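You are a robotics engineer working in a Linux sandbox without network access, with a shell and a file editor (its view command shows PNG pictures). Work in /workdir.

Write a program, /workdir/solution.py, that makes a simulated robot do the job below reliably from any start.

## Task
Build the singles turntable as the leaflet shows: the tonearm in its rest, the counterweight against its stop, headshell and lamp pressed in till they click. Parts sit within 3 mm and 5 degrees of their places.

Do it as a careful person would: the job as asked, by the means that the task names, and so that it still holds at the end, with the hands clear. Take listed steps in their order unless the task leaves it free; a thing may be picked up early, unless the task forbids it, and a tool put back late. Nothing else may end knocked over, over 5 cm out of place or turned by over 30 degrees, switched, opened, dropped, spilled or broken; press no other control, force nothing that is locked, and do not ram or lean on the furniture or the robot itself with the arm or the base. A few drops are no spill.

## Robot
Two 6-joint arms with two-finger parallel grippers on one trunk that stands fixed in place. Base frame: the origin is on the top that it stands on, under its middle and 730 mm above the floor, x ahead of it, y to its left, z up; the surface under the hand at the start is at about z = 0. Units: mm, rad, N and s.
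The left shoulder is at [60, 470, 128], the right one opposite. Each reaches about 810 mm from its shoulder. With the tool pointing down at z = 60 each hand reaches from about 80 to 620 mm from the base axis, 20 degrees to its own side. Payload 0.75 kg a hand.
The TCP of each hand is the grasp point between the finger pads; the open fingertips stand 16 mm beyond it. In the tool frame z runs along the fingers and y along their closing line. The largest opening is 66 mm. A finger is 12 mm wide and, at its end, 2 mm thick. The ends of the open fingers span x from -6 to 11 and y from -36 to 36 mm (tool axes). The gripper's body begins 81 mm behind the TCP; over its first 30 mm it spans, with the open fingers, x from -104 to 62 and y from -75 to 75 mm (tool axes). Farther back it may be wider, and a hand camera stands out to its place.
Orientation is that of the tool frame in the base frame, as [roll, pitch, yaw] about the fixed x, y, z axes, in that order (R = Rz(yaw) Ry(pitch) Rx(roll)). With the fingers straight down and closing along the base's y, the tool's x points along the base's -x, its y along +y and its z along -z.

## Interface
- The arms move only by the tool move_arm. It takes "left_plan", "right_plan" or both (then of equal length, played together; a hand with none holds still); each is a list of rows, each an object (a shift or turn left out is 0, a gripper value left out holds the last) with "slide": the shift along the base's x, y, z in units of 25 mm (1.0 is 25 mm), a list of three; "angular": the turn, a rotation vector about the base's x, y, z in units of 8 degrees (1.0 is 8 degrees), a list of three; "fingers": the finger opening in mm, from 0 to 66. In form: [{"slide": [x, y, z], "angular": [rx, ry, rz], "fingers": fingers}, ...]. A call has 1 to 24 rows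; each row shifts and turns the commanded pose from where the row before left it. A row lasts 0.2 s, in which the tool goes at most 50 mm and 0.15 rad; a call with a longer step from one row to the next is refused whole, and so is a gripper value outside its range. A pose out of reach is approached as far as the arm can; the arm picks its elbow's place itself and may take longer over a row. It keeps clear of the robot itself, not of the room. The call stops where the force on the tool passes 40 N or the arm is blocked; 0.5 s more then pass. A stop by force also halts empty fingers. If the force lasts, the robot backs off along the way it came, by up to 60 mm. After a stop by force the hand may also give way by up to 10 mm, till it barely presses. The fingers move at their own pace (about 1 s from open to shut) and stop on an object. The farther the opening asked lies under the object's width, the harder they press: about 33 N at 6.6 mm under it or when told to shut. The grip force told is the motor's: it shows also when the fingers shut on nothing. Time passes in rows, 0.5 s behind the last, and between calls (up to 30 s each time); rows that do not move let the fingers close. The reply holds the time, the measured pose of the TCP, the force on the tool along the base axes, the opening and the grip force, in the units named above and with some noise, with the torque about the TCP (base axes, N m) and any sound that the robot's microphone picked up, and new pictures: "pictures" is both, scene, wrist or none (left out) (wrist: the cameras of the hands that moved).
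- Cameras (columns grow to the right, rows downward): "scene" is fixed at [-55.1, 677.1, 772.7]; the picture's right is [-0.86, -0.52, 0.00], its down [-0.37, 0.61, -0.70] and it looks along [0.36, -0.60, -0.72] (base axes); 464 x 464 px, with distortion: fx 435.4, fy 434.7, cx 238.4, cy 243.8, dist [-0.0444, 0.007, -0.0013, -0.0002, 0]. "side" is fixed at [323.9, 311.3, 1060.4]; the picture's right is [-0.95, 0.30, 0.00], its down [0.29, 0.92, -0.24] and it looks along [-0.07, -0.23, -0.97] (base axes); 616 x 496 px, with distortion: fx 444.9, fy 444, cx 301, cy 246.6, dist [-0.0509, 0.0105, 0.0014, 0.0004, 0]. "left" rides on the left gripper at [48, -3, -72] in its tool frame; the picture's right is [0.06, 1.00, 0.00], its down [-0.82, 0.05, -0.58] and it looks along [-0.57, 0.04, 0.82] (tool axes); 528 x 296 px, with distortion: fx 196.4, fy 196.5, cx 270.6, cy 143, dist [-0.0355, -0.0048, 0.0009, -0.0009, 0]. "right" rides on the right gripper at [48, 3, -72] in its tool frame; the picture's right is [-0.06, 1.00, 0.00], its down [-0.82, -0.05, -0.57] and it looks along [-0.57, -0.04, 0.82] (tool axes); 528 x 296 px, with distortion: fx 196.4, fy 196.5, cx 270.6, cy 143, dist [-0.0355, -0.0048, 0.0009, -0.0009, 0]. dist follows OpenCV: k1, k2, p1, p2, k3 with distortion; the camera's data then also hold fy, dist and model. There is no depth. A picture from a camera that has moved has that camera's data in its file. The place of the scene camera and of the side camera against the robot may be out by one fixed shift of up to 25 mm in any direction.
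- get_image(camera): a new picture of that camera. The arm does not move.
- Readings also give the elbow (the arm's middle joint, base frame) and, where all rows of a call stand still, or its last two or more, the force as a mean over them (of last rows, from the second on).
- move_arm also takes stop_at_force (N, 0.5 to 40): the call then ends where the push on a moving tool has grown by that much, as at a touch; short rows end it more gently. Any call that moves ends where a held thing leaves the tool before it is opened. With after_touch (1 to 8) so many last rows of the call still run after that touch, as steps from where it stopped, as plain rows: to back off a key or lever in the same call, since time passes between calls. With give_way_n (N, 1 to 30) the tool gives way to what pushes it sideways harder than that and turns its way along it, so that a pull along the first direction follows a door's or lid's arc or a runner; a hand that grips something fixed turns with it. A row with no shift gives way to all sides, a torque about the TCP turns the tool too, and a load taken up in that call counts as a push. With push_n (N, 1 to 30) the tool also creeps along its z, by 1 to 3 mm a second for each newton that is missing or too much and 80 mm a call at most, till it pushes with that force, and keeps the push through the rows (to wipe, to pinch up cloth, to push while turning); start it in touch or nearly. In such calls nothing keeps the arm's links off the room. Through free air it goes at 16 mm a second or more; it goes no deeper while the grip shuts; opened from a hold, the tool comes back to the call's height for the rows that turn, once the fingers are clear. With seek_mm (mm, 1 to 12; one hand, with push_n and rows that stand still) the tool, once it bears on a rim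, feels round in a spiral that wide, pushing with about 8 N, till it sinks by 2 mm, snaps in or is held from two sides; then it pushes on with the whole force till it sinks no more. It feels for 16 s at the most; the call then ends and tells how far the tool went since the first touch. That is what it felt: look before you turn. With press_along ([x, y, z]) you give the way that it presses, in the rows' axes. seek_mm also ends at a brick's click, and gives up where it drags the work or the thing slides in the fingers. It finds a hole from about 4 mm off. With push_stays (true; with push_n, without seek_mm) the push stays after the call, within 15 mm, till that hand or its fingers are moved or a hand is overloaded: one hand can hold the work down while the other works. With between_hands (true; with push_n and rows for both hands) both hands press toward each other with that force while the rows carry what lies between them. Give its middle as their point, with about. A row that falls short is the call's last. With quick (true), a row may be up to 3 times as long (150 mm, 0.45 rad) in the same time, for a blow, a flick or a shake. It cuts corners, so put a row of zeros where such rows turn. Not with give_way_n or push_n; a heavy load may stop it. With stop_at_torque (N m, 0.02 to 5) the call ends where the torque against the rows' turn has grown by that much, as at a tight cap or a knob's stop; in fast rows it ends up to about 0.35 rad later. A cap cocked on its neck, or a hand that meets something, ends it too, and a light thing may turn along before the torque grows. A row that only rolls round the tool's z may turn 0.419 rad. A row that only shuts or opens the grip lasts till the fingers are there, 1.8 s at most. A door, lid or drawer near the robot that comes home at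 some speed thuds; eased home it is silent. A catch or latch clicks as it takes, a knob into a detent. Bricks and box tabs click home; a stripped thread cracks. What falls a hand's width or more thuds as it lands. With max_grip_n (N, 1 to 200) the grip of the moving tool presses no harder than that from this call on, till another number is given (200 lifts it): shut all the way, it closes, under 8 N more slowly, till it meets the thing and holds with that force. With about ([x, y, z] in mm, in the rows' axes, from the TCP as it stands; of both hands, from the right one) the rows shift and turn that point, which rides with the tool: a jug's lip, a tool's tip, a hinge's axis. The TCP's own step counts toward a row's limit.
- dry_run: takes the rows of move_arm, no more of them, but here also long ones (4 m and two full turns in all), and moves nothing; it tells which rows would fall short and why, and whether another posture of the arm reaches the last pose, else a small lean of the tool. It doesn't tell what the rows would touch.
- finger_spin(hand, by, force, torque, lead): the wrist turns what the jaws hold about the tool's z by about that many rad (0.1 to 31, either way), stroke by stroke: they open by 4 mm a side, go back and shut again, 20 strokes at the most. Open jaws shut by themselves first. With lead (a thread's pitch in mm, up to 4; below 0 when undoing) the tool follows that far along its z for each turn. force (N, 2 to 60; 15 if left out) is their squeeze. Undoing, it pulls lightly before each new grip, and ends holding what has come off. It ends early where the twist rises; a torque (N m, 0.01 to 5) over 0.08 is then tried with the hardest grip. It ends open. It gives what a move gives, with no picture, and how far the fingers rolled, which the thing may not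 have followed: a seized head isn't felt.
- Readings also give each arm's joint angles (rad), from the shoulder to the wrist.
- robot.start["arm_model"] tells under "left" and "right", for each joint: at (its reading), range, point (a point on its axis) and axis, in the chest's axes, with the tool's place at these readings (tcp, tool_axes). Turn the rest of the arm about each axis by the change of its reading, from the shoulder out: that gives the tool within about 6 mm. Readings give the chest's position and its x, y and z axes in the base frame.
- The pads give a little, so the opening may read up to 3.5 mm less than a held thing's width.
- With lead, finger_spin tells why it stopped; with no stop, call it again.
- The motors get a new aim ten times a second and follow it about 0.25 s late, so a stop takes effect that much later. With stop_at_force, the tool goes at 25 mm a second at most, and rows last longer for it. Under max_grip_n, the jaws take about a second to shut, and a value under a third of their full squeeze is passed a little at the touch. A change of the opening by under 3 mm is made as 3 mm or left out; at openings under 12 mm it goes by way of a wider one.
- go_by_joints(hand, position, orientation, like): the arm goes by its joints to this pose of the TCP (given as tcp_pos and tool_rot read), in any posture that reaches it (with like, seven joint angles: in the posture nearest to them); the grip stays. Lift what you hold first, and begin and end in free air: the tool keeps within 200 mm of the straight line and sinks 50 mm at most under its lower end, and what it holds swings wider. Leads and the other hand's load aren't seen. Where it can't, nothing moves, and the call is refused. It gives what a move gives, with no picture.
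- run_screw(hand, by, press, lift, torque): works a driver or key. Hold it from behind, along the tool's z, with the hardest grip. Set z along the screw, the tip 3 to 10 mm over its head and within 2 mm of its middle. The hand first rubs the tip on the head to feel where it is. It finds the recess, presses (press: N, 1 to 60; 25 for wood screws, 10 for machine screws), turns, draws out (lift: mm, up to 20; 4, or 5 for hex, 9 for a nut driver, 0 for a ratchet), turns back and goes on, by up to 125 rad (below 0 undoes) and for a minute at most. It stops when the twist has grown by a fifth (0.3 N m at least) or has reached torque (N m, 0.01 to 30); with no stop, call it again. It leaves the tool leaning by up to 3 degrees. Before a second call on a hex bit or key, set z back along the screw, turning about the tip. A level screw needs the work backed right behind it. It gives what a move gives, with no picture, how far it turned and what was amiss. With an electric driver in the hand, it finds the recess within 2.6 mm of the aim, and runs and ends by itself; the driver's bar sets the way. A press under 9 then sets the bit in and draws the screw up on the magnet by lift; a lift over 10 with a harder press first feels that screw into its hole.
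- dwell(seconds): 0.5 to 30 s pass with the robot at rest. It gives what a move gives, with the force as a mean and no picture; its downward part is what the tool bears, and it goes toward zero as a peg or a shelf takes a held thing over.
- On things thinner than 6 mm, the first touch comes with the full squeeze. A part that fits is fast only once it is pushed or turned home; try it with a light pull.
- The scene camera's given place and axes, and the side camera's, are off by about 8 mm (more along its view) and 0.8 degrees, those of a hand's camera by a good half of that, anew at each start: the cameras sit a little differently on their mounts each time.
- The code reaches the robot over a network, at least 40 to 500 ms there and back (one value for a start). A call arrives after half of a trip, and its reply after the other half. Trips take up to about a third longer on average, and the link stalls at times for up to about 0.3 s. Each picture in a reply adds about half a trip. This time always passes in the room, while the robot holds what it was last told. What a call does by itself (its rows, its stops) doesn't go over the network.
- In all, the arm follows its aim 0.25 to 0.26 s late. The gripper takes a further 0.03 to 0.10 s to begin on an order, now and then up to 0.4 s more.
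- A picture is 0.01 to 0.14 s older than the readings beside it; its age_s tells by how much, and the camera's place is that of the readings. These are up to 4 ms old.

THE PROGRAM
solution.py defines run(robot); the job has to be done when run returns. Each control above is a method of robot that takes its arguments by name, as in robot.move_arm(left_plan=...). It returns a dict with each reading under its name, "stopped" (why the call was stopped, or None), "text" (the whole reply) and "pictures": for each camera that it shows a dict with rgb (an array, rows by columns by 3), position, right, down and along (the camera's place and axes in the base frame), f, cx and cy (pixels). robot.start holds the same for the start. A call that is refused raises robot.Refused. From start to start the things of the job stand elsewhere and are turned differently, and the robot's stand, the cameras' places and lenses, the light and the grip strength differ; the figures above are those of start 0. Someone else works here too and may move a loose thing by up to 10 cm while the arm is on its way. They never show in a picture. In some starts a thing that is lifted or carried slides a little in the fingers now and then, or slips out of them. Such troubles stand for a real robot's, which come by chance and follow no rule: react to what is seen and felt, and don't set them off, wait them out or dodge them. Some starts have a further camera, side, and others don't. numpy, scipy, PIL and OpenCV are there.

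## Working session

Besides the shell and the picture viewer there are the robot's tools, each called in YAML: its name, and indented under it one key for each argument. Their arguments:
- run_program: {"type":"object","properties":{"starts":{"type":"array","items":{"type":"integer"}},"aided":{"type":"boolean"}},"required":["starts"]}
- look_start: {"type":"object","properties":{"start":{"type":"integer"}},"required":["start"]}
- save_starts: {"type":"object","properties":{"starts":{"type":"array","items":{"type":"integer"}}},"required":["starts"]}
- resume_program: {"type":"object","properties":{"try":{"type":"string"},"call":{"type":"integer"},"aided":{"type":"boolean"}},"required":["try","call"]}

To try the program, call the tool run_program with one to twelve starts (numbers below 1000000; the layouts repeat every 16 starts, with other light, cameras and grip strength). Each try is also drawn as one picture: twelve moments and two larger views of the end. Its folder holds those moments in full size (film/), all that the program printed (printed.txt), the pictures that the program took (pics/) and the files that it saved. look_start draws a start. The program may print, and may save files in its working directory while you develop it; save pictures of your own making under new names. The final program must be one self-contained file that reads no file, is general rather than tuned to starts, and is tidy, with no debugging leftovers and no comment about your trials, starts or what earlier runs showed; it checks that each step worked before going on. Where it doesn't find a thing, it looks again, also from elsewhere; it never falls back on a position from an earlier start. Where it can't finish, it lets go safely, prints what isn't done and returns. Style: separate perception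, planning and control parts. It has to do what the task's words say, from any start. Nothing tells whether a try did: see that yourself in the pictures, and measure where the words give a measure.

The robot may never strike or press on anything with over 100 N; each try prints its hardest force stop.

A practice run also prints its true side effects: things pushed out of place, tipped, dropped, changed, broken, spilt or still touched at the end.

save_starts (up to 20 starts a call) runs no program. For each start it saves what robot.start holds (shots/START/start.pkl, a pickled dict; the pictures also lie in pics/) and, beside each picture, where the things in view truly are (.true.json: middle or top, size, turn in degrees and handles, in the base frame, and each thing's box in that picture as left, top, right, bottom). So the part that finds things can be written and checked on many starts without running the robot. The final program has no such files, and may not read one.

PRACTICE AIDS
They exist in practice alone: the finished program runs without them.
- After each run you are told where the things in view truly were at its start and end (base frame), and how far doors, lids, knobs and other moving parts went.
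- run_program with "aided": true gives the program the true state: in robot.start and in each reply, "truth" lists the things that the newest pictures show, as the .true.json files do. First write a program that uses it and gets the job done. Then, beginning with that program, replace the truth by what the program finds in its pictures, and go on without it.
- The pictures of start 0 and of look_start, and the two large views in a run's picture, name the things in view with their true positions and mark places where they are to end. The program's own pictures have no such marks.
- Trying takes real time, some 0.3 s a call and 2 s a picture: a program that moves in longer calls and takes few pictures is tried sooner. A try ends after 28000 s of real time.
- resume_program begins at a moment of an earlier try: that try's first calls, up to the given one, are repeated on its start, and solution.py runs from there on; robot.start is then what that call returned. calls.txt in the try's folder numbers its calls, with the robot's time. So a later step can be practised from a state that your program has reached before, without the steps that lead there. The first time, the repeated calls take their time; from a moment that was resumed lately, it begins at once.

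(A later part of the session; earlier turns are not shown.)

```bash
cd /workdir; cat src/20_models.py; cat dev/dims.json
```

```text
# ======================================================================================
# The things. Each is described in its own frame; the kit's frames have x to its back and z up.
# ======================================================================================

(TABLE, TEAL, MAT, BLACK, SILVER, STEEL, BRASS, WOOD, RED, YELLOW, WHITE, BAND, DULL, HOLE, PAPER, FINGER,
 UNKNOWN) = range(17)
NONDESCRIPT = (DULL, UNKNOWN)

# For each material: its mean lightness, red against green and yellow against blue, then the lower triangle
# of the Cholesky factor of their covariance.
TONES = np.array([
$TONES])
TONE_MEAN = TONES[:, :3]
TONE_WHITENING = np.linalg.inv([[[a, 0, 0], [b, c, 0], [d, e, f]] for a, b, c, d, e, f in TONES[:, 3:]])
TONE_PEAK = np.log(np.linalg.det(TONE_WHITENING))

ORIGIN = np.zeros(3)
DECK = $ph
BEARING = np.array([$bx, $by, DECK])
SOCKET = np.array([$sx, $sy, DECK])
PIVOT = np.array([$vx, $vy, DECK])
REST = np.array([$rx, $ry, DECK])
TUBE = np.array([0, 0, $tz])


def hole(axis, through, radius):
    """The dark mouth of a hole in a face that looks along the axis."""
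    return rod(axis, through, 0, 0.1, radius, HOLE)


def block(centre, half_x, half_y, heights, material, trust=1.0):
    x, y, z = centre
    return box((x - half_x, x + half_x), (y - half_y, y + half_y), np.add(heights, z), material, trust)


PLINTH = Shape([
    block(ORIGIN, $px, $py, ($pz0, DECK), TEAL, 0.5),
    block(ORIGIN, 110, 142, (0, $pz0), UNKNOWN, 0),
    rod(Z, BEARING, 0, 0.1, $matr, MAT),
    rod(Z, BEARING, 0, $bearh, $bearr, BRASS),
    hole(Z, BEARING + $bearh * Z, $bearo),
    rod(Z, SOCKET, 0, $sh, $sr, BLACK),
    rod(Z, PIVOT, 0, $flh, $flr, SILVER),
    rod(Z, PIVOT, $flh, $vh, $vr, BLACK),
    rod(Z, PIVOT, $vh, $pinh, $pinr, STEEL),
    rod(Z, REST, 0, $rh, $rr, BLACK),
    block(REST, $rt, $rw, ($rh, $rb), BLACK),
    block(REST + $rm * Y, $rt, $rp, ($rb, $rtop), BLACK),
    block(REST - $rm * Y, $rt, $rp, ($rb, $rtop), BLACK)])

BOARD = Shape([
    block(ORIGIN, $bX, $bY, (0, $bh), WOOD),
    rod(Z, ($h1x, $h1y, 0), $bh, $h1h, $h1r, WOOD),
    hole(Z, ($h1x, $h1y, $h1h), $h1o),
    rod(Z, ($h2x, $h2y, 0), $bh, $h2h, $h2r, WOOD),
    hole(Z, ($h2x, $h2y, $h2h), $h2o),
    rod(Z, ($tx, $ty, 0), $bh, $th, $tr, WOOD, 0.5),
    rod(Z, ($tx, $ty, 0), $th, 46, 4.5, WOOD, 0),
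    block(($fx, $ty, 0), 4, 8, ($bh, 60), UNKNOWN, 0),
    block(($kx, $ky, 0), $kX, $kY, ($bh, $kh), WOOD, 0.5)])

LEAFLET = Shape([
    Hull([(x + back, y, z) for x, z in (($Lx0, 0), ($Lx1, $Lh)) for y in (-$Lw, $Lw) for back in (0, 2)], PAPER, 0.3),
    *(Hull([(x, y + side, z) for x, z in (($Wx0, 0), ($Wx1, 0), ($Wx2, $Wh)) for side in (-1, 1)], PAPER, 0.3)
      for y in (-$Wy, $Wy))])

HUB = Shape([
    rod(Z, ORIGIN, 0, $hub0, $shr, STEEL),
    rod(Z, ORIGIN, $hub0, $hub1, $hubr, WHITE),
    rod(Z, ORIGIN, $hub1, $hubT, $spr, STEEL),
    rod(Z, ORIGIN, $hubT, $hubL, $spr, STEEL, 0.5, $sptip)], is_round=True)

PLATTER = Shape([
    rod(Z, ORIGIN, $Pb0, $Pbh - 0.2, $Pbr, DULL, 0),
    rod(Z, ORIGIN, $Pbh - 0.2, $Pbh, $Pbr, SILVER),
    hole(Z, $Pbh * Z, $Po),
    *(block(ORIGIN, *half, heights, material, trust) for half in ((73, $Psw), ($Psw, 73))
      for heights, material, trust in ((($Psz0, $Psz1 - 0.2), DULL, 0), (($Psz1 - 0.2, $Psz1), SILVER, 1))),
    rod(Z, ORIGIN, 0, $Ph - 0.2, 87, DULL, 0, bore=71.5),
    rod(Z, ORIGIN, $Ph - 0.2, $Ph, $Pmr, BLACK, bore=$Pmi)])

ADAPTER = Shape([
    rod(Z, ORIGIN, 0, $ah1, $ar, YELLOW),
    rod(Z, ORIGIN, $ah1, $ah2, $ar, YELLOW, 0.3, $ar1),
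    rod(Z, ORIGIN, $ah2, $ah, $ar1, YELLOW, 0.3, $ar2),
    hole(Z, $ah * Z, $ao),
    hole(-Z, ORIGIN, $ao0)], is_round=True)

TONEARM = Shape([
    rod(Z, ORIGIN, 0, $Hh, $Hr, SILVER),
    rod(X, TUBE, $fr1, 0, $tubr, SILVER),
    rod(X, TUBE, $fr0, $fr1, $frr, BLACK),
    rod(X, TUBE, 9, $st1, $str, BLACK),
    rod(X, TUBE, $st1, $stub1, $stubr, STEEL)])

WEIGHT = Shape([
    rod(Z, ORIGIN, -$cwh, $cwh, $cwr, BRASS),
    hole(Z, $cwh * Z, $cwo),
    hole(-Z, -$cwh * Z, $cwo)], is_round=True)

HEADSHELL = Shape([
    box(($hs0, $hs1), (-$hsw, $hsw), ($hsz0, $hsz1), RED),
    box(($hb0, $hb1), (-$hbw, $hbw), ($hbz, $hsz0), RED),
    rod(X, ORIGIN, $cl0, $cl1, $clr, BLACK),
    rod(X, ORIGIN, $cl1, $pl1, $plr, STEEL)])

LAMP = Shape([
    rod(Z, ORIGIN, 0, $l0, $lpr, STEEL),
    rod(Z, ORIGIN, $l0, $l1, $lr, SILVER),
    rod(Z, ORIGIN, $l1, $l2, $lbr, BAND),
    rod(Z, ORIGIN, $l2, $lL, $lcr, SILVER)], is_round=True)

SHAPES = {"plinth": PLINTH, "board": BOARD, "leaflet": LEAFLET, "hub": HUB, "platter": PLATTER, "adapter": ADAPTER,
          "tonearm": TONEARM, "weight": WEIGHT, "headshell": HEADSHELL, "lamp": LAMP}

# Where the parts that have a cradle on the board lie in it.
CRADLES = {"tonearm": Pose(t=($tx, $ty, $th)),
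           "weight": Pose(turn(Y, 90), (70, -6, 32)),
           "headshell": Pose(t=(-50.5, -5, 39.5))}

STOCKED_BOARD = Shape(BOARD.solids + [solid.placed(pose) for name, pose in CRADLES.items()
                                      for solid in SHAPES[name].solids])

# The middle of each round part's bulk on its axis: turned end over end about it, the part looks much the same.
BULK = {"hub": 35.5, "adapter": 5.0, "lamp": 28.0}

# The robot: each finger in the tool's frame when shut, the gripper's body, the fingers' span, the mast and an arm.
FINGERS = [Shape([
    Hull([(x, side * y, 16) for x in (-2.72, 7.1) for y in (0, 1.67)]
         + [(x, side * y, -60) for x in (-30.39, 22.22) for y in (7.74, 35.26)], FINGER),
    rod(side * Y, (12, 0, -50), 4, 36, 14, UNKNOWN, 0),
    box((-22, 22), (side * 8, side * 38), (-81, -57), UNKNOWN, 0)]) for side in (-1, 1)]
GRIPPER = Shape([box((-38, 28), (-77, 77), (-106, -76), UNKNOWN, 0), box((20, 63), (-13, 13), (-94, -70), UNKNOWN, 0),
                 box((-118, -36), (-26, 26), (-144, -96), UNKNOWN, 0), box((-42, 42), (-42, 42), (-215, -106), UNKNOWN, 0)])
SPAN = Shape([Hull([(x, y, 18) for x in (-5, 9) for y in (-37, 37)]
                   + [(x, y, -81) for x in (-34, 28) for y in (-72, 72)], UNKNOWN, 0)])
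MAST = Shape([rod(Z, ORIGIN, 0, 75, 62, UNKNOWN, 0), rod(Z, ORIGIN, 75, 900, 36, UNKNOWN, 0)])
FOOT = Shape([rod(Z, ORIGIN, 0, 25, 125, UNKNOWN, 0), rod(Z, ORIGIN, 25, 150, 85, UNKNOWN, 0)])
UPPER_ARM = Shape([rod(Z, ORIGIN, 0, 306, 60, UNKNOWN, 0)])
FOREARM = Shape([rod(Z, ORIGIN, 0, 300, 45, UNKNOWN, 0, 40)])


def finger_parts(tool, opening):
    return [(finger, tool @ Pose(t=side * opening / 2 * Y)) for side, finger in zip((-1, 1), FINGERS)]


def arm_parts(linkage, angles):
    """The foot, the upper arm and the forearm as (shape, pose)."""
    shoulder, _, elbow, wrist = linkage.chain(angles)[0][:4]
    return [(FOOT, Pose(t=shoulder * [1, 1, 0])), (UPPER_ARM, Pose(swing(Z, elbow - shoulder), shoulder)),
            (FOREARM, Pose(swing(Z, wrist - elbow), elbow))]
{"ph": 45.83072641486533, "pz0": 10.0061199628758, "px": 116.17912573308725, "py": 148.63577460433783, "bx": 5.297442565892992, "by": 40.43372022146584, "matr": 90.92233782559737, "bearr": 11.600333476917285, "bearh": 4.3764497074120925, "bearo": 4.052965279287485, "sx": -96.79112249426781, "sy": -34.55016950801114, "sr": 9.168341227176136, "sh": 12.061985845914787, "vx": 70.71320891502138, "vy": -104.77353071942714, "flr": 20.43825885495827, "flh": 6.306651562993941, "vr": 14.585874926516771, "vh": 26.028022794866448, "pinr": 4.782750175490105, "pinh": 46.93454952034723, "rx": -21.62179725112554, "ry": -104.80176857567999, "rr": 3.5692407614598505, "rh": 47.12890908728978, "rw": 7.62994058275381, "rt": 3.7064489798479876, "rb": 51.214721016840485, "rm": 6.902869680686963, "rp": 1.1357164743833454, "rtop": 60.91891548617663, "bh": 16, "bX": 120, "bY": 110, "h1x": 70.58304324242678, "h1y": 65.46101891241521, "h1r": 11.83676807193746, "h1h": 48.33350196219769, "h1o": 4.222108688879096, "h2x": -4.708036583652756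, "h2y": 65.37975896831585, "h2r": 11.898108302770869, "h2h": 30.327217877506744, "h2o": 3.2137959564594203, "tx": 55.19669620392073, "ty": -76.55451738609699, "tr": 13.543764607422863, "th": 25.388978543707907, "fx": -43, "kx": -78.06925638114602, "ky": -5.051374988170461, "kX": 18.794517730746566, "kY": 11.71556710120415, "kh": 23.5067880741934, "Lx0": -91.68155803169985, "Lx1": 50.720176654870855, "Lh": 265, "Lw": 209.81984133448668, "hubr": 24.970061736757412, "hub0": 29.575573217185823, "hub1": 41.268856108132155, "spr": 3.308235138328041, "shr": 3.2342564630706305, "hubL": 77.2192662767755, "Pb0": 10.2, "Pbh": 25.329470356413083, "Pbr": 20.14466788254557, "Po": 3.3179616226745696, "Psw": 7.8, "Psz0": 13.5, "Psz1": 24.6, "Pm0": 24.329604592431505, "Pr": 84.94952445614159, "Pi": 73.08314355206939, "Ph": 24.848049797813584, "Pmr": 85.09602313798526, "Pmi": 73.01972019094316, "ar": 18.48635969376497, "ah": 14.8, "ah1": 9.949924899058916, "ar0": 18.5, "ar1": 11, "ah2": 13.4, "ar2": 4.5, "ao": 3.1583430842402342, "ao0": 3.4479464296620796, "Hr": 12.902926189710579, "Hh": 37.687607927891335, "tz": 29.43208291792674, "tubr": 4.195374836617082, "fr0": -125.48263510249775, "fr1": -108.8567460712186, "frr": 7.740968408838975, "st1": 19.651637261708352, "str": 7.661955828441461, "stubr": 4.808889942797481, "stub1": 48.75838617319612, "cwr": 15.752939410497268, "cwh": 10.30636560355507, "cwo": 4.994479938346115, "hs0": -48.36863074123748, "hs1": -10.69843320475427, "hsw": 9.35269554062927, "hsz0": 1.509739084175692, "hsz1": 4.327383051177332, "hb0": -44.29747049022539, "hb1": -12.732487500310631, "hbw": 8.1395623240052, "hbz": -14.60633168922059, "cl0": -11.885085992100857, "cl1": -4.747429599148017, "clr": 6.564060851693276, "plr": 3.493844166300659, "pl1": 5.681039135781497,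 "lr": 6.865358708714707, "l0": 11.430043202984912, "l1": 34.16048241823966, "l2": 40.46520458942262, "lL": 45.31858544730258, "lpr": 1.7117181356102757, "lbr": 7.373707244463937, "lcr": 6.723190882076161, "Wx0": -98.75544452780521, "Wx1": 97.10565670331464, "Wx2": 6.339245094703492, "Wh": 184.28844948246677, "Wy": 209.06825623450672, "hubT": 74.73005704861086, "sptip": 1.8}
```

```bash
cd /workdir; cat src/30_camera.py src/35_world.py
```

```text
# ======================================================================================
# Perception
# ======================================================================================

class Picture:
    """One camera picture with its lens; pixels are (column, row)."""

    def __init__(self, data):
        self.rgb = np.asarray(data["rgb"], np.float32)
        self.size = np.array(self.rgb.shape[1::-1])
        self.focal = np.array([data["f"], data.get("fy", data["f"])], float)
        self.middle = np.array([data["cx"], data["cy"]], float)
        self.distortion = np.array(data.get("dist", np.zeros(5)), float)
        self.told = Pose(Rotation.from_matrix(np.c_[data["right"], data["down"], data["along"]]).as_matrix(),
                         data["position"])
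        self.smooth = cv2.GaussianBlur(self.rgb, (0, 0), 0.6)
        self.cast = np.zeros(3)

    def _distort(self, p):
        k1, k2, p1, p2, k3 = self.distortion
        x, y = p[..., 0], p[..., 1]
        r2 = np.minimum(x * x + y * y, 3.2)
        gain = 1 + r2 * (k1 + r2 * (k2 + r2 * k3))
        return np.stack([x * gain + 2 * p1 * x * y + p2 * (r2 + 2 * x * x),
                         y * gain + p1 * (r2 + 2 * y * y) + 2 * p2 * x * y], -1)

    def project(self, points):
        """Pixels of points in the camera's frame."""
        return self._distort(points[..., :2] / np.maximum(points[..., 2:], 1.0)) * self.focal + self.middle

    def rays(self, pixels):
        """Unit rays in the camera's frame."""
        seen = (np.asarray(pixels, float) - self.middle) / self.focal
        p = seen.copy()
        for _ in range(8):
            p += seen - self._distort(p)
        return unit(np.concatenate([p, np.ones_like(p[..., :1])], -1))

    @cached_property
    def all_rays(self):
        return self.rays(np.mgrid[:self.size[1], :self.size[0]][::-1].reshape(2, -1).T).astype(np.float32)

    def holds(self, pixels, margin=0):
        return np.all((pixels >= margin) & (pixels <= self.size - 1 - margin), -1)

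    def sample(self, pixels):
        grid = np.asarray(pixels, np.float32).reshape(len(pixels), -1, 2)
        colours = cv2.remap(self.smooth, grid, None, cv2.INTER_CUBIC, borderMode=cv2.BORDER_REPLICATE)
        return colours.reshape(np.shape(pixels)[:-1] + (3,))

    def tones(self, colours):
        """Lightness, red against green and yellow against blue, on a log scale and free of the cast."""
        r, g, b = np.moveaxis(np.log(np.maximum(colours, 0) + 14), -1, 0)
        return np.stack([(r + g + b) / 3, r - g, (r + g) / 2 - b], -1) - self.cast


@dataclass
class Hits:
    distance: np.ndarray
    owner: np.ndarray       # the index of the thing that a ray meets, -1 for the table
    material: np.ndarray
    normal: np.ndarray


def cast(things, eye, rays):
    """Follow rays from the eye to the first of the things, given as (solids, pose), or to the table."""
    hits = Hits(np.where(rays[:, 2] < -0.02, -eye[2] / np.minimum(rays[:, 2], -0.02), 1e4), np.full(len(rays), -1),
                np.full(len(rays), TABLE), np.tile(Z, (len(rays), 1)))
    for index, (solids, pose) in enumerate(things):
        origin, local = pose.inv(eye), rays @ pose.R
        for solid in solids:
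            offset = solid.centre - origin
            clear = offset @ offset - solid.reach ** 2
            near = np.flatnonzero(local @ offset > np.sqrt(clear)) if clear > 0 else np.arange(len(rays))
            if len(near):
                distance, normal = solid.hit(origin, local[near])
                first = distance < hits.distance[near]
                near = near[first]
                hits.distance[near], hits.owner[near], hits.material[near] = distance[first], index, solid.material
                hits.normal[near] = normal[first] @ pose.R.T
    return hits


def likeness(tones, material):
    """The log likelihood of tones under a material (or an array of them), 0 at its best."""
    miss = np.einsum("...ij,...j->...i", TONE_WHITENING[material], tones - TONE_MEAN[material])
    return -4 * np.log1p((miss ** 2).sum(-1) / 5)


def measure_cast(picture, things, camera):
    """Set the picture's exposure and colour cast from the large surfaces that it should show."""
    pixels = np.mgrid[4:picture.size[0]:9, 4:picture.size[1]:9].reshape(2, -1).T
    hits = cast(things, camera.t, picture.rays(pixels) @ camera.R.T)
    plain = np.isin(hits.material, (TABLE, TEAL, MAT, WOOD)) & (hits.distance < 3 * camera.t[2] + 150)
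    if plain.sum() > 30:
        picture.cast = np.zeros(3)
        miss = picture.tones(picture.sample(pixels[plain])) - TONE_MEAN[hits.material[plain]]
        estimate = np.median(miss, 0)
        for _ in range(5):
            weights = np.exp(-0.5 * (((miss - estimate) / (0.3, 0.08, 0.08)) ** 2).sum(1)) + 1e-9
            estimate = weights @ miss / weights.sum()
        picture.cast = np.clip(estimate, (-0.9, -0.25, -0.3), (0.9, 0.25, 0.3))


class Edges:
    """The visible edge points of some things, each with the edges in the picture that may belong to it."""

    CANDIDATES = 4

    def __init__(self, picture, things, camera, wanted, search, spacing=3.5):
        self.picture = picture
        self._collect(things, camera, wanted, spacing)
        if len(self.owner):
            self._keep_visible(things, camera)
        if len(self.owner):
            self._search(int(np.ceil(search)))

    def _select(self, keep):
        for name, value in vars(self).items():
            if isinstance(value, np.ndarray):
                setattr(self, name, value[keep])

    def _collect(self, things, camera, wanted, spacing):
        picture, rows = self.picture, [np.zeros((0, 19))]
        for index in wanted:
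            solids, pose = things[index]
            seen = camera.inv @ pose
            eye = seen.inv.t
            for number, solid in enumerate(solids):
                centre = seen(solid.centre)
                if solid.trust == 0 or centre[2] + solid.reach < 0.45 * np.linalg.norm(centre):
                    continue
                distance = max(np.linalg.norm(centre) - 0.4 * solid.reach, 60)
                keys, tangents = solid.outline(eye, spacing * distance / picture.focal[0] * (1 + solid.reach / 120))
                local = solid.at(keys)
                points = seen(local)
                pixels = picture.project(points)
                along = picture.project(points + 0.05 * tangents @ seen.R.T) - pixels
                good = picture.holds(pixels, 4) & (points[:, 2] > 15)
                good &= np.linalg.norm(along, axis=1) * points[:, 2] > 0.01 * picture.focal[0]
                label = np.tile([index, number, solid.trust], (len(keys), 1))
                rows.append(np.c_[label, keys, local, pose(local), points, pixels, unit(along)][good])
        rows = np.vstack(rows)
        self.owner, self.solid, self.trust = rows[:, 0].astype(int), rows[:, 1].astype(int), rows[:, 2]
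        self.keys, self.local, self.world, self.seen = rows[:, 3:6], rows[:, 6:9], rows[:, 9:12], rows[:, 12:15]
        self.pixel, self.normal = rows[:, 15:17], rows[:, 17:19] @ [[0, 1], [-1, 0]]

    def _keep_visible(self, things, camera):
        depth = cast(things, camera.t, unit(self.world - camera.t)).distance
        self._select(depth > np.linalg.norm(self.seen, axis=1) - 0.6)
        if not len(self.owner):
            return
        offsets = np.array([-2.6, -0.6, 0.6, 2.6])
        beside = self.pixel[:, None] + offsets[:, None] * self.normal[:, None]
        hits = cast(things, camera.t, self.picture.rays(beside.reshape(-1, 2)) @ camera.R.T)
        material, depth = hits.material.reshape(-1, 4), hits.distance.reshape(-1, 4)
        normal = hits.normal.reshape(-1, 4, 3)
        self.sides = material[:, 1:3]
        contrast = self.sides[:, 0] != self.sides[:, 1]
        folded = (normal[:, 1] * normal[:, 2]).sum(1) < 0.8
        stepped = np.abs(depth[:, 1] - depth[:, 2]) > 0.1 * depth[:, 1]
        narrow = (material[:, 0] != material[:, 1]) | (material[:, 2] != material[:, 3])
        self.trust = self.trust * np.where(contrast, 1, 0.3) * np.where(narrow, 0.3, 1)
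        self._select((contrast | folded | stepped) & (material != UNKNOWN).all(1) & (self.sides != FINGER).any(1))

    def _search(self, search):
        """Find the strongest changes of colour along each point's normal that have the right colours on both sides."""
        offsets = np.arange(-search - 3, search + 3.1, 0.5)
        line = self.pixel[:, None] + offsets[:, None] * self.normal[:, None]
        along = (self.normal @ [[0, -1], [1, 0]])[:, None]
        colours = sum(self.picture.sample(line + k * along) for k in (-1, 0, 1)) / 3
        change = colours[:, 7:-5] - colours[:, 5:-7]
        lightness = change.mean(-1, keepdims=True)
        strength = np.sqrt(lightness[..., 0] ** 2 + 4 * ((change - lightness) ** 2).mean(-1))
        tones = self.picture.tones(colours)
        before, after = tones[:, 2:-10], tones[:, 10:-2]
        first, second = self.sides[:, :1], self.sides[:, 1:]
        fit = [likeness(side, material) for side in (before, after) for material in (first, second)]
        plausible = np.exp(0.2 * (np.minimum(fit[0] + 5, 0) + np.minimum(fit[3] + 5, 0)))
        polarity = 1 / (1 + np.exp(np.clip(fit[1] + fit[2] - fit[0] - fit[3], -20, 20) / 2))
        score = strength ** 2 / (strength ** 2 + 7 ** 2) * plausible * np.minimum(1.4 * polarity, 1)
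        left, middle, right = strength[:, :-2], strength[:, 1:-1], strength[:, 2:]
        peak = (middle > left) & (middle >= right) & self.picture.holds(line[:, 7:-7], 1)
        score = np.where(peak, score[:, 1:-1] * (middle / (strength.max(1, keepdims=True) + 1e-6)) ** 0.3, 0)
        place = offsets[7:-7] + 0.25 * (left - right) / np.minimum(left + right - 2 * middle, -1e-6)
        best = np.argsort(-score, 1)[:, :self.CANDIDATES]
        self.score = np.take_along_axis(score, best, 1)
        self.offset = np.where(self.score > 0, np.take_along_axis(place, best, 1), 0)

    def slopes(self, camera):
        """How far each point moves along its normal, in pixels, per mm that it moves in the world."""
        steps = self.picture.project(self.seen[:, None] + 0.01 * np.eye(3)) - self.pixel[:, None]
        return np.einsum("nij,nj->ni", steps, self.normal) @ camera.R.T / 0.01

    def assign(self, expected, blur):
        """Given how far each point is thought to be off: how far its edge lies, and how sure that match is."""
        weights = self.score * np.exp(-0.5 * ((self.offset - expected[:, None]) / np.reshape(blur, (-1, 1))) ** 2)
        total = weights.sum(1)
        return (weights ** 2 * self.offset).sum(1) / ((weights ** 2).sum(1) + 1e-30), total / (total + 0.15)


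HANDS = ("left", "right")
OTHER = {"left": "right", "right": "left"}
OWN_FINGERS = ["one finger", "other finger"]

# Rounds of a fit: each is a search width and the falling tolerances with which edges are matched, in pixels.
NEAR = ((9, (4, 2.5, 1.8)), (5, (1.8, 1.3)), (4, (1, 0.8, 0.8)))
FAR = ((36, (20, 14, 10)), (20, (9, 6, 4))) + NEAR


def spread(shift, angle):
    """The covariance of a small change of pose, from its spreads in mm and degrees."""
    return np.diag(np.r_[np.broadcast_to(shift, 3), np.radians(np.broadcast_to(angle, 3))] ** 2)


def turned(covariance, R):
    both = np.kron(np.eye(2), R)
    return both @ covariance @ both.T


@dataclass
class Posture:
    """What an arm's motors read."""
    angles: np.ndarray
    gap: float


@dataclass(eq=False)
class View:
    """A hand camera's picture with the postures that both arms had."""
    hand: str
    picture: Picture
    postures: dict


class World:
    """A joint estimate of where the things are and of how the arms and their cameras differ from the readings.

    Each entry of mean is a Pose or a vector and has its rows in one covariance. A thing's pose is kept in the
    frame of its parent: the base (None), the plinth or a hand. Each view has an entry for the error of its own.
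    """

    WANDER = spread(0.9, 0.25)

    def __init__(self, linkages, mounts):
        self.linkages = linkages
        self.mean, self.sizes, self.parent, self.views = {}, {}, {}, []
        self.covariance = np.zeros((0, 0))
        for hand in HANDS:
            offsets, sags = np.radians([1.2, 1.2, 1.5, 3, 2, 2]), np.full(6, 0.008)
            self._add((hand, "joints"), np.zeros(12), np.diag(np.r_[offsets, sags] ** 2))
            self._add((hand, "tool"), Pose(), spread(2.0, 0.4))
            self._add((hand, "mount"), mounts[hand], spread(4.0, 0.4))

    # ---- bookkeeping

    def copy(self):
        other = copy.copy(self)
        for name in ("mean", "sizes", "parent", "views", "covariance"):
            setattr(other, name, getattr(self, name).copy())
        return other

    def adopt(self, other):
        vars(self).update(vars(other.copy()))

    def _rows(self, key):
        start = sum(itertools.islice(self.sizes.values(), list(self.sizes).index(key)))
        return slice(start, start + self.sizes[key])

    def _add(self, key, value, covariance):
        self.mean[key], self.sizes[key] = value, len(covariance)
        self.covariance = block_diag(self.covariance, covariance)

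    def _drop(self, key):
        rows = self._rows(key)
        self.covariance = np.delete(np.delete(self.covariance, rows, 0), rows, 1)
        del self.mean[key], self.sizes[key]

    def doubt(self, key, covariance):
        self.covariance[self._rows(key), self._rows(key)] += covariance

    def uncertainty(self, name):
        """The spread of a thing's place in its parent's frame, in mm."""
        return float(np.sqrt(np.trace(self.covariance[self._rows(name), self._rows(name)][:3, :3])))

    def put(self, name, pose, covariance, parent=None):
        self.forget(name)
        self._add(name, pose, covariance)
        self.parent[name] = parent

    def forget(self, name):
        if name in self.parent:
            self._drop(name)
            del self.parent[name]

    def add_view(self, view):
        """Take in a view; its error is the more like that of the hand's last view the nearer the two are."""
        last, share = self._last_view(view.hand, view.postures[view.hand].angles)
        self._add(view, np.zeros(6), (1 - share ** 2) * self.WANDER)
        if last:
            old, new = self._rows(last), self._rows(view)
            self.mean[view] = share * self.mean[last]
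            self.covariance[new] += share * self.covariance[old]
            self.covariance[:, new] += share * self.covariance[:, old]
        self.views.append(view)
        for name in self.parent:
            self.doubt(name, spread(0.04, 0.01))

    def drop_views(self):
        """Let go of all views but each hand's last."""
        last = {view.hand: view for view in self.views}.values()
        for view in self.views:
            if view not in last:
                self._drop(view)
        self.views = list(last)

    # ---- the arms

    def _last_view(self, hand, angles):
        for view in reversed(self.views):
            if view.hand == hand:
                linkage = self.linkages[hand]
                step = linkage.pose(angles).step_to(linkage.pose(view.postures[hand].angles))
                return view, 0.97 * np.exp(-np.linalg.norm(step * [1, 1, 1, 250, 250, 250]) / 200)
        return None, 0.0

    def _joint_errors(self, hand, angles):
        """How the offsets and the sags of the joints enter their true angles."""
        return np.hstack([np.eye(6), np.diag(self.linkages[hand].jacobian(angles)[2] / 300)])

    def tool(self, hand, angles, view=None):
        """The tool's true pose at these readings."""
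        last, share = (view, 1.0) if view else self._last_view(hand, angles)
        true = angles + self._joint_errors(hand, angles) @ self.mean[hand, "joints"]
        pose = self.linkages[hand].pose(true) @ self.mean[hand, "tool"]
        return pose.nudged(share * self.mean[last]) if last else pose

    def angles_for(self, hand, pose, like=None):
        """The readings at which the tool truly has this pose, or None out of reach."""
        linkage = self.linkages[hand]
        true = linkage.solve(pose @ self.mean[hand, "tool"].inv, like)
        if true is None:
            return None
        angles = true - self._joint_errors(hand, true) @ self.mean[hand, "joints"]
        for _ in range(2):
            slopes = linkage.jacobian(true) / [[200], [200], [200], [1], [1], [1]]
            miss = self.tool(hand, angles).step_to(pose) / [200, 200, 200, 1, 1, 1]
            angles = angles + np.linalg.solve(slopes.T @ slopes + 1e-4 * np.eye(6), slopes.T @ miss)
        return angles

    def view_tool(self, view, hand=None):
        hand = hand or view.hand
        return self.tool(hand, view.postures[hand].angles, view if hand == view.hand else None)

    def camera(self, view):
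        return self.view_tool(view) @ self.mean[view.hand, "mount"]

    # ---- the things

    def _parent_pose(self, name, view):
        parent = self.parent[name]
        return Pose() if parent is None else self.view_tool(view, parent) if parent in HANDS else self.mean[parent]

    def pose(self, name, view=None):
        """A thing's pose in the base frame; a held thing needs the view that tells its hand's posture."""
        return self._parent_pose(name, view) @ self.mean[name]

    def standing(self, without=()):
        """The things that no hand holds, by name, as (shape, pose)."""
        return {name: (SHAPES[name], self.pose(name)) for name, parent in self.parent.items()
                if parent not in HANDS and name not in without}

    def scene(self, view, without=()):
        """All that a view may show, by name, as (solids, pose)."""
        things = {name: (SHAPES[name].solids, self.pose(name, view)) for name in self.parent if name not in without}
        things["mast"] = MAST.solids, Pose()
        for hand, posture in view.postures.items():
            tool = self.view_tool(view, hand)
            for index, (shape, pose) in enumerate(arm_parts(self.linkages[hand], posture.angles)):
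                things[f"{hand} arm {index}"] = shape.solids, pose
            if hand != view.hand:
                things["other hand"] = GRIPPER.solids + SPAN.solids, tool
                continue
            for side, (shape, pose) in zip(OWN_FINGERS, finger_parts(tool, posture.gap)):
                things[side] = shape.solids, pose
        return things

    # ---- fitting to pictures

    def _linearise(self, view, names, search):
        """The edges of the named things in a view, and how they move in it with each entry of the estimate."""
        scene, camera, tool = self.scene(view), self.camera(view), self.view_tool(view)
        order, things = list(scene), list(scene.values())
        measure_cast(view.picture, things, camera)
        edges = Edges(view.picture, things, camera, [order.index(name) for name in names if name in scene], search)
        if not len(edges.owner):
            return None
        slopes = edges.slopes(camera)

        def effect(origin, axes=np.eye(3)):
            return np.c_[slopes @ axes, np.cross(edges.world - origin, slopes) @ axes]

        hand, angles = view.hand, view.postures[view.hand].angles
        jacobian = np.zeros((len(slopes), len(self.covariance)))
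        jacobian[:, self._rows((hand, "mount"))] = -effect(camera.t, tool.R)
        outside = np.zeros(len(slopes), bool)
        edges.names = np.array(order, object)[edges.owner]
        for name in set(edges.names) - set(OWN_FINGERS):
            own, parent = edges.names == name, self.parent[name]
            jacobian[own, self._rows(name)] = effect(scene[name][1].t, self._parent_pose(name, view).R)[own]
            if parent in self.parent:
                jacobian[own, self._rows(parent)] = effect(self.mean[parent].t)[own]
            outside |= own & (parent != hand)
        by_joints = self.linkages[hand].jacobian(angles) @ self._joint_errors(hand, angles)
        jacobian[outside, self._rows(view)] = -effect(tool.t)[outside]
        jacobian[outside, self._rows((hand, "tool"))] = -effect(tool.t, tool.R)[outside]
        jacobian[outside, self._rows((hand, "joints"))] = -effect(tool.t)[outside] @ by_joints
        _, solid, count = np.unique(edges.owner * 100 + edges.solid, return_inverse=True, return_counts=True)
        edges.weight = edges.trust / (1 + count[solid] / 40)
        return edges, jacobian

    def fit(self, views, names, rounds=NEAR):
        """Bring the estimate into line with the edges of the named things in the views, and tell each one's support."""
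        prior = np.linalg.inv(self.covariance)
        total = np.zeros(len(prior))
        for search, blurs in rounds:
            seen = [pair for pair in (self._linearise(view, names, search) for view in views) if pair]
            step = np.zeros(len(prior))
            for blur in blurs:
                information, pull = prior.copy(), -prior @ total
                for edges, jacobian in seen:
                    offset, sure = edges.assign(jacobian @ step, blur)
                    weighted = jacobian * (0.6 * sure * edges.weight / blur ** 2)[:, None]
                    information += weighted.T @ jacobian
                    pull += weighted.T @ offset
                step = np.linalg.solve(information, pull)
            total += step
            for key, value in self.mean.items():
                change = step[self._rows(key)]
                self.mean[key] = value.nudged(change) if isinstance(value, Pose) else value + change
        self.covariance = np.linalg.inv(information)
        self.covariance = (self.covariance + self.covariance.T) / 2
        found, count = dict.fromkeys(names, 0.0), dict.fromkeys(names, 0.0)
        for edges, jacobian in seen:
            sure = edges.assign(jacobian @ step, 0.9)[1]
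            for name in names:
                own = edges.names == name
                found[name] += edges.trust[own] @ sure[own]
                count[name] += edges.trust[own].sum()
        return {name: Support(found[name] / max(count[name], 1e-6), count[name]) for name in names}


@dataclass
class Support:
    """The share of a thing's edges that the pictures bear out, and how many were in view."""
    share: float
    count: float

    @property
    def denies(self):
        return self.count > 15 and self.share < 0.3


def observe(world, view, without=()):
    """Take in a view and tell how it bears out each thing. A thing that it denies is left as it was."""
    def attempt(names, rounds):
        trial = world.copy()
        return trial, trial.fit([view], names + OWN_FINGERS, rounds)

    def matched(result):
        return sum(each.share * each.count for each in result[1].values())

    world.add_view(view)
    names, rounds = [name for name in world.parent if name not in without], NEAR
    best = attempt(names, NEAR)
    if matched(best) < 0.55 * sum(each.count for each in best[1].values()):
        wide = attempt(names, FAR[1:])
        if matched(wide) > 1.1 * matched(best):
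            best, rounds = wide, FAR[1:]
    support = best[1]
    if any(support[name].denies for name in names):
        best = attempt([name for name in names if not support[name].denies], rounds)
    world.adopt(best[0])
    return support
```

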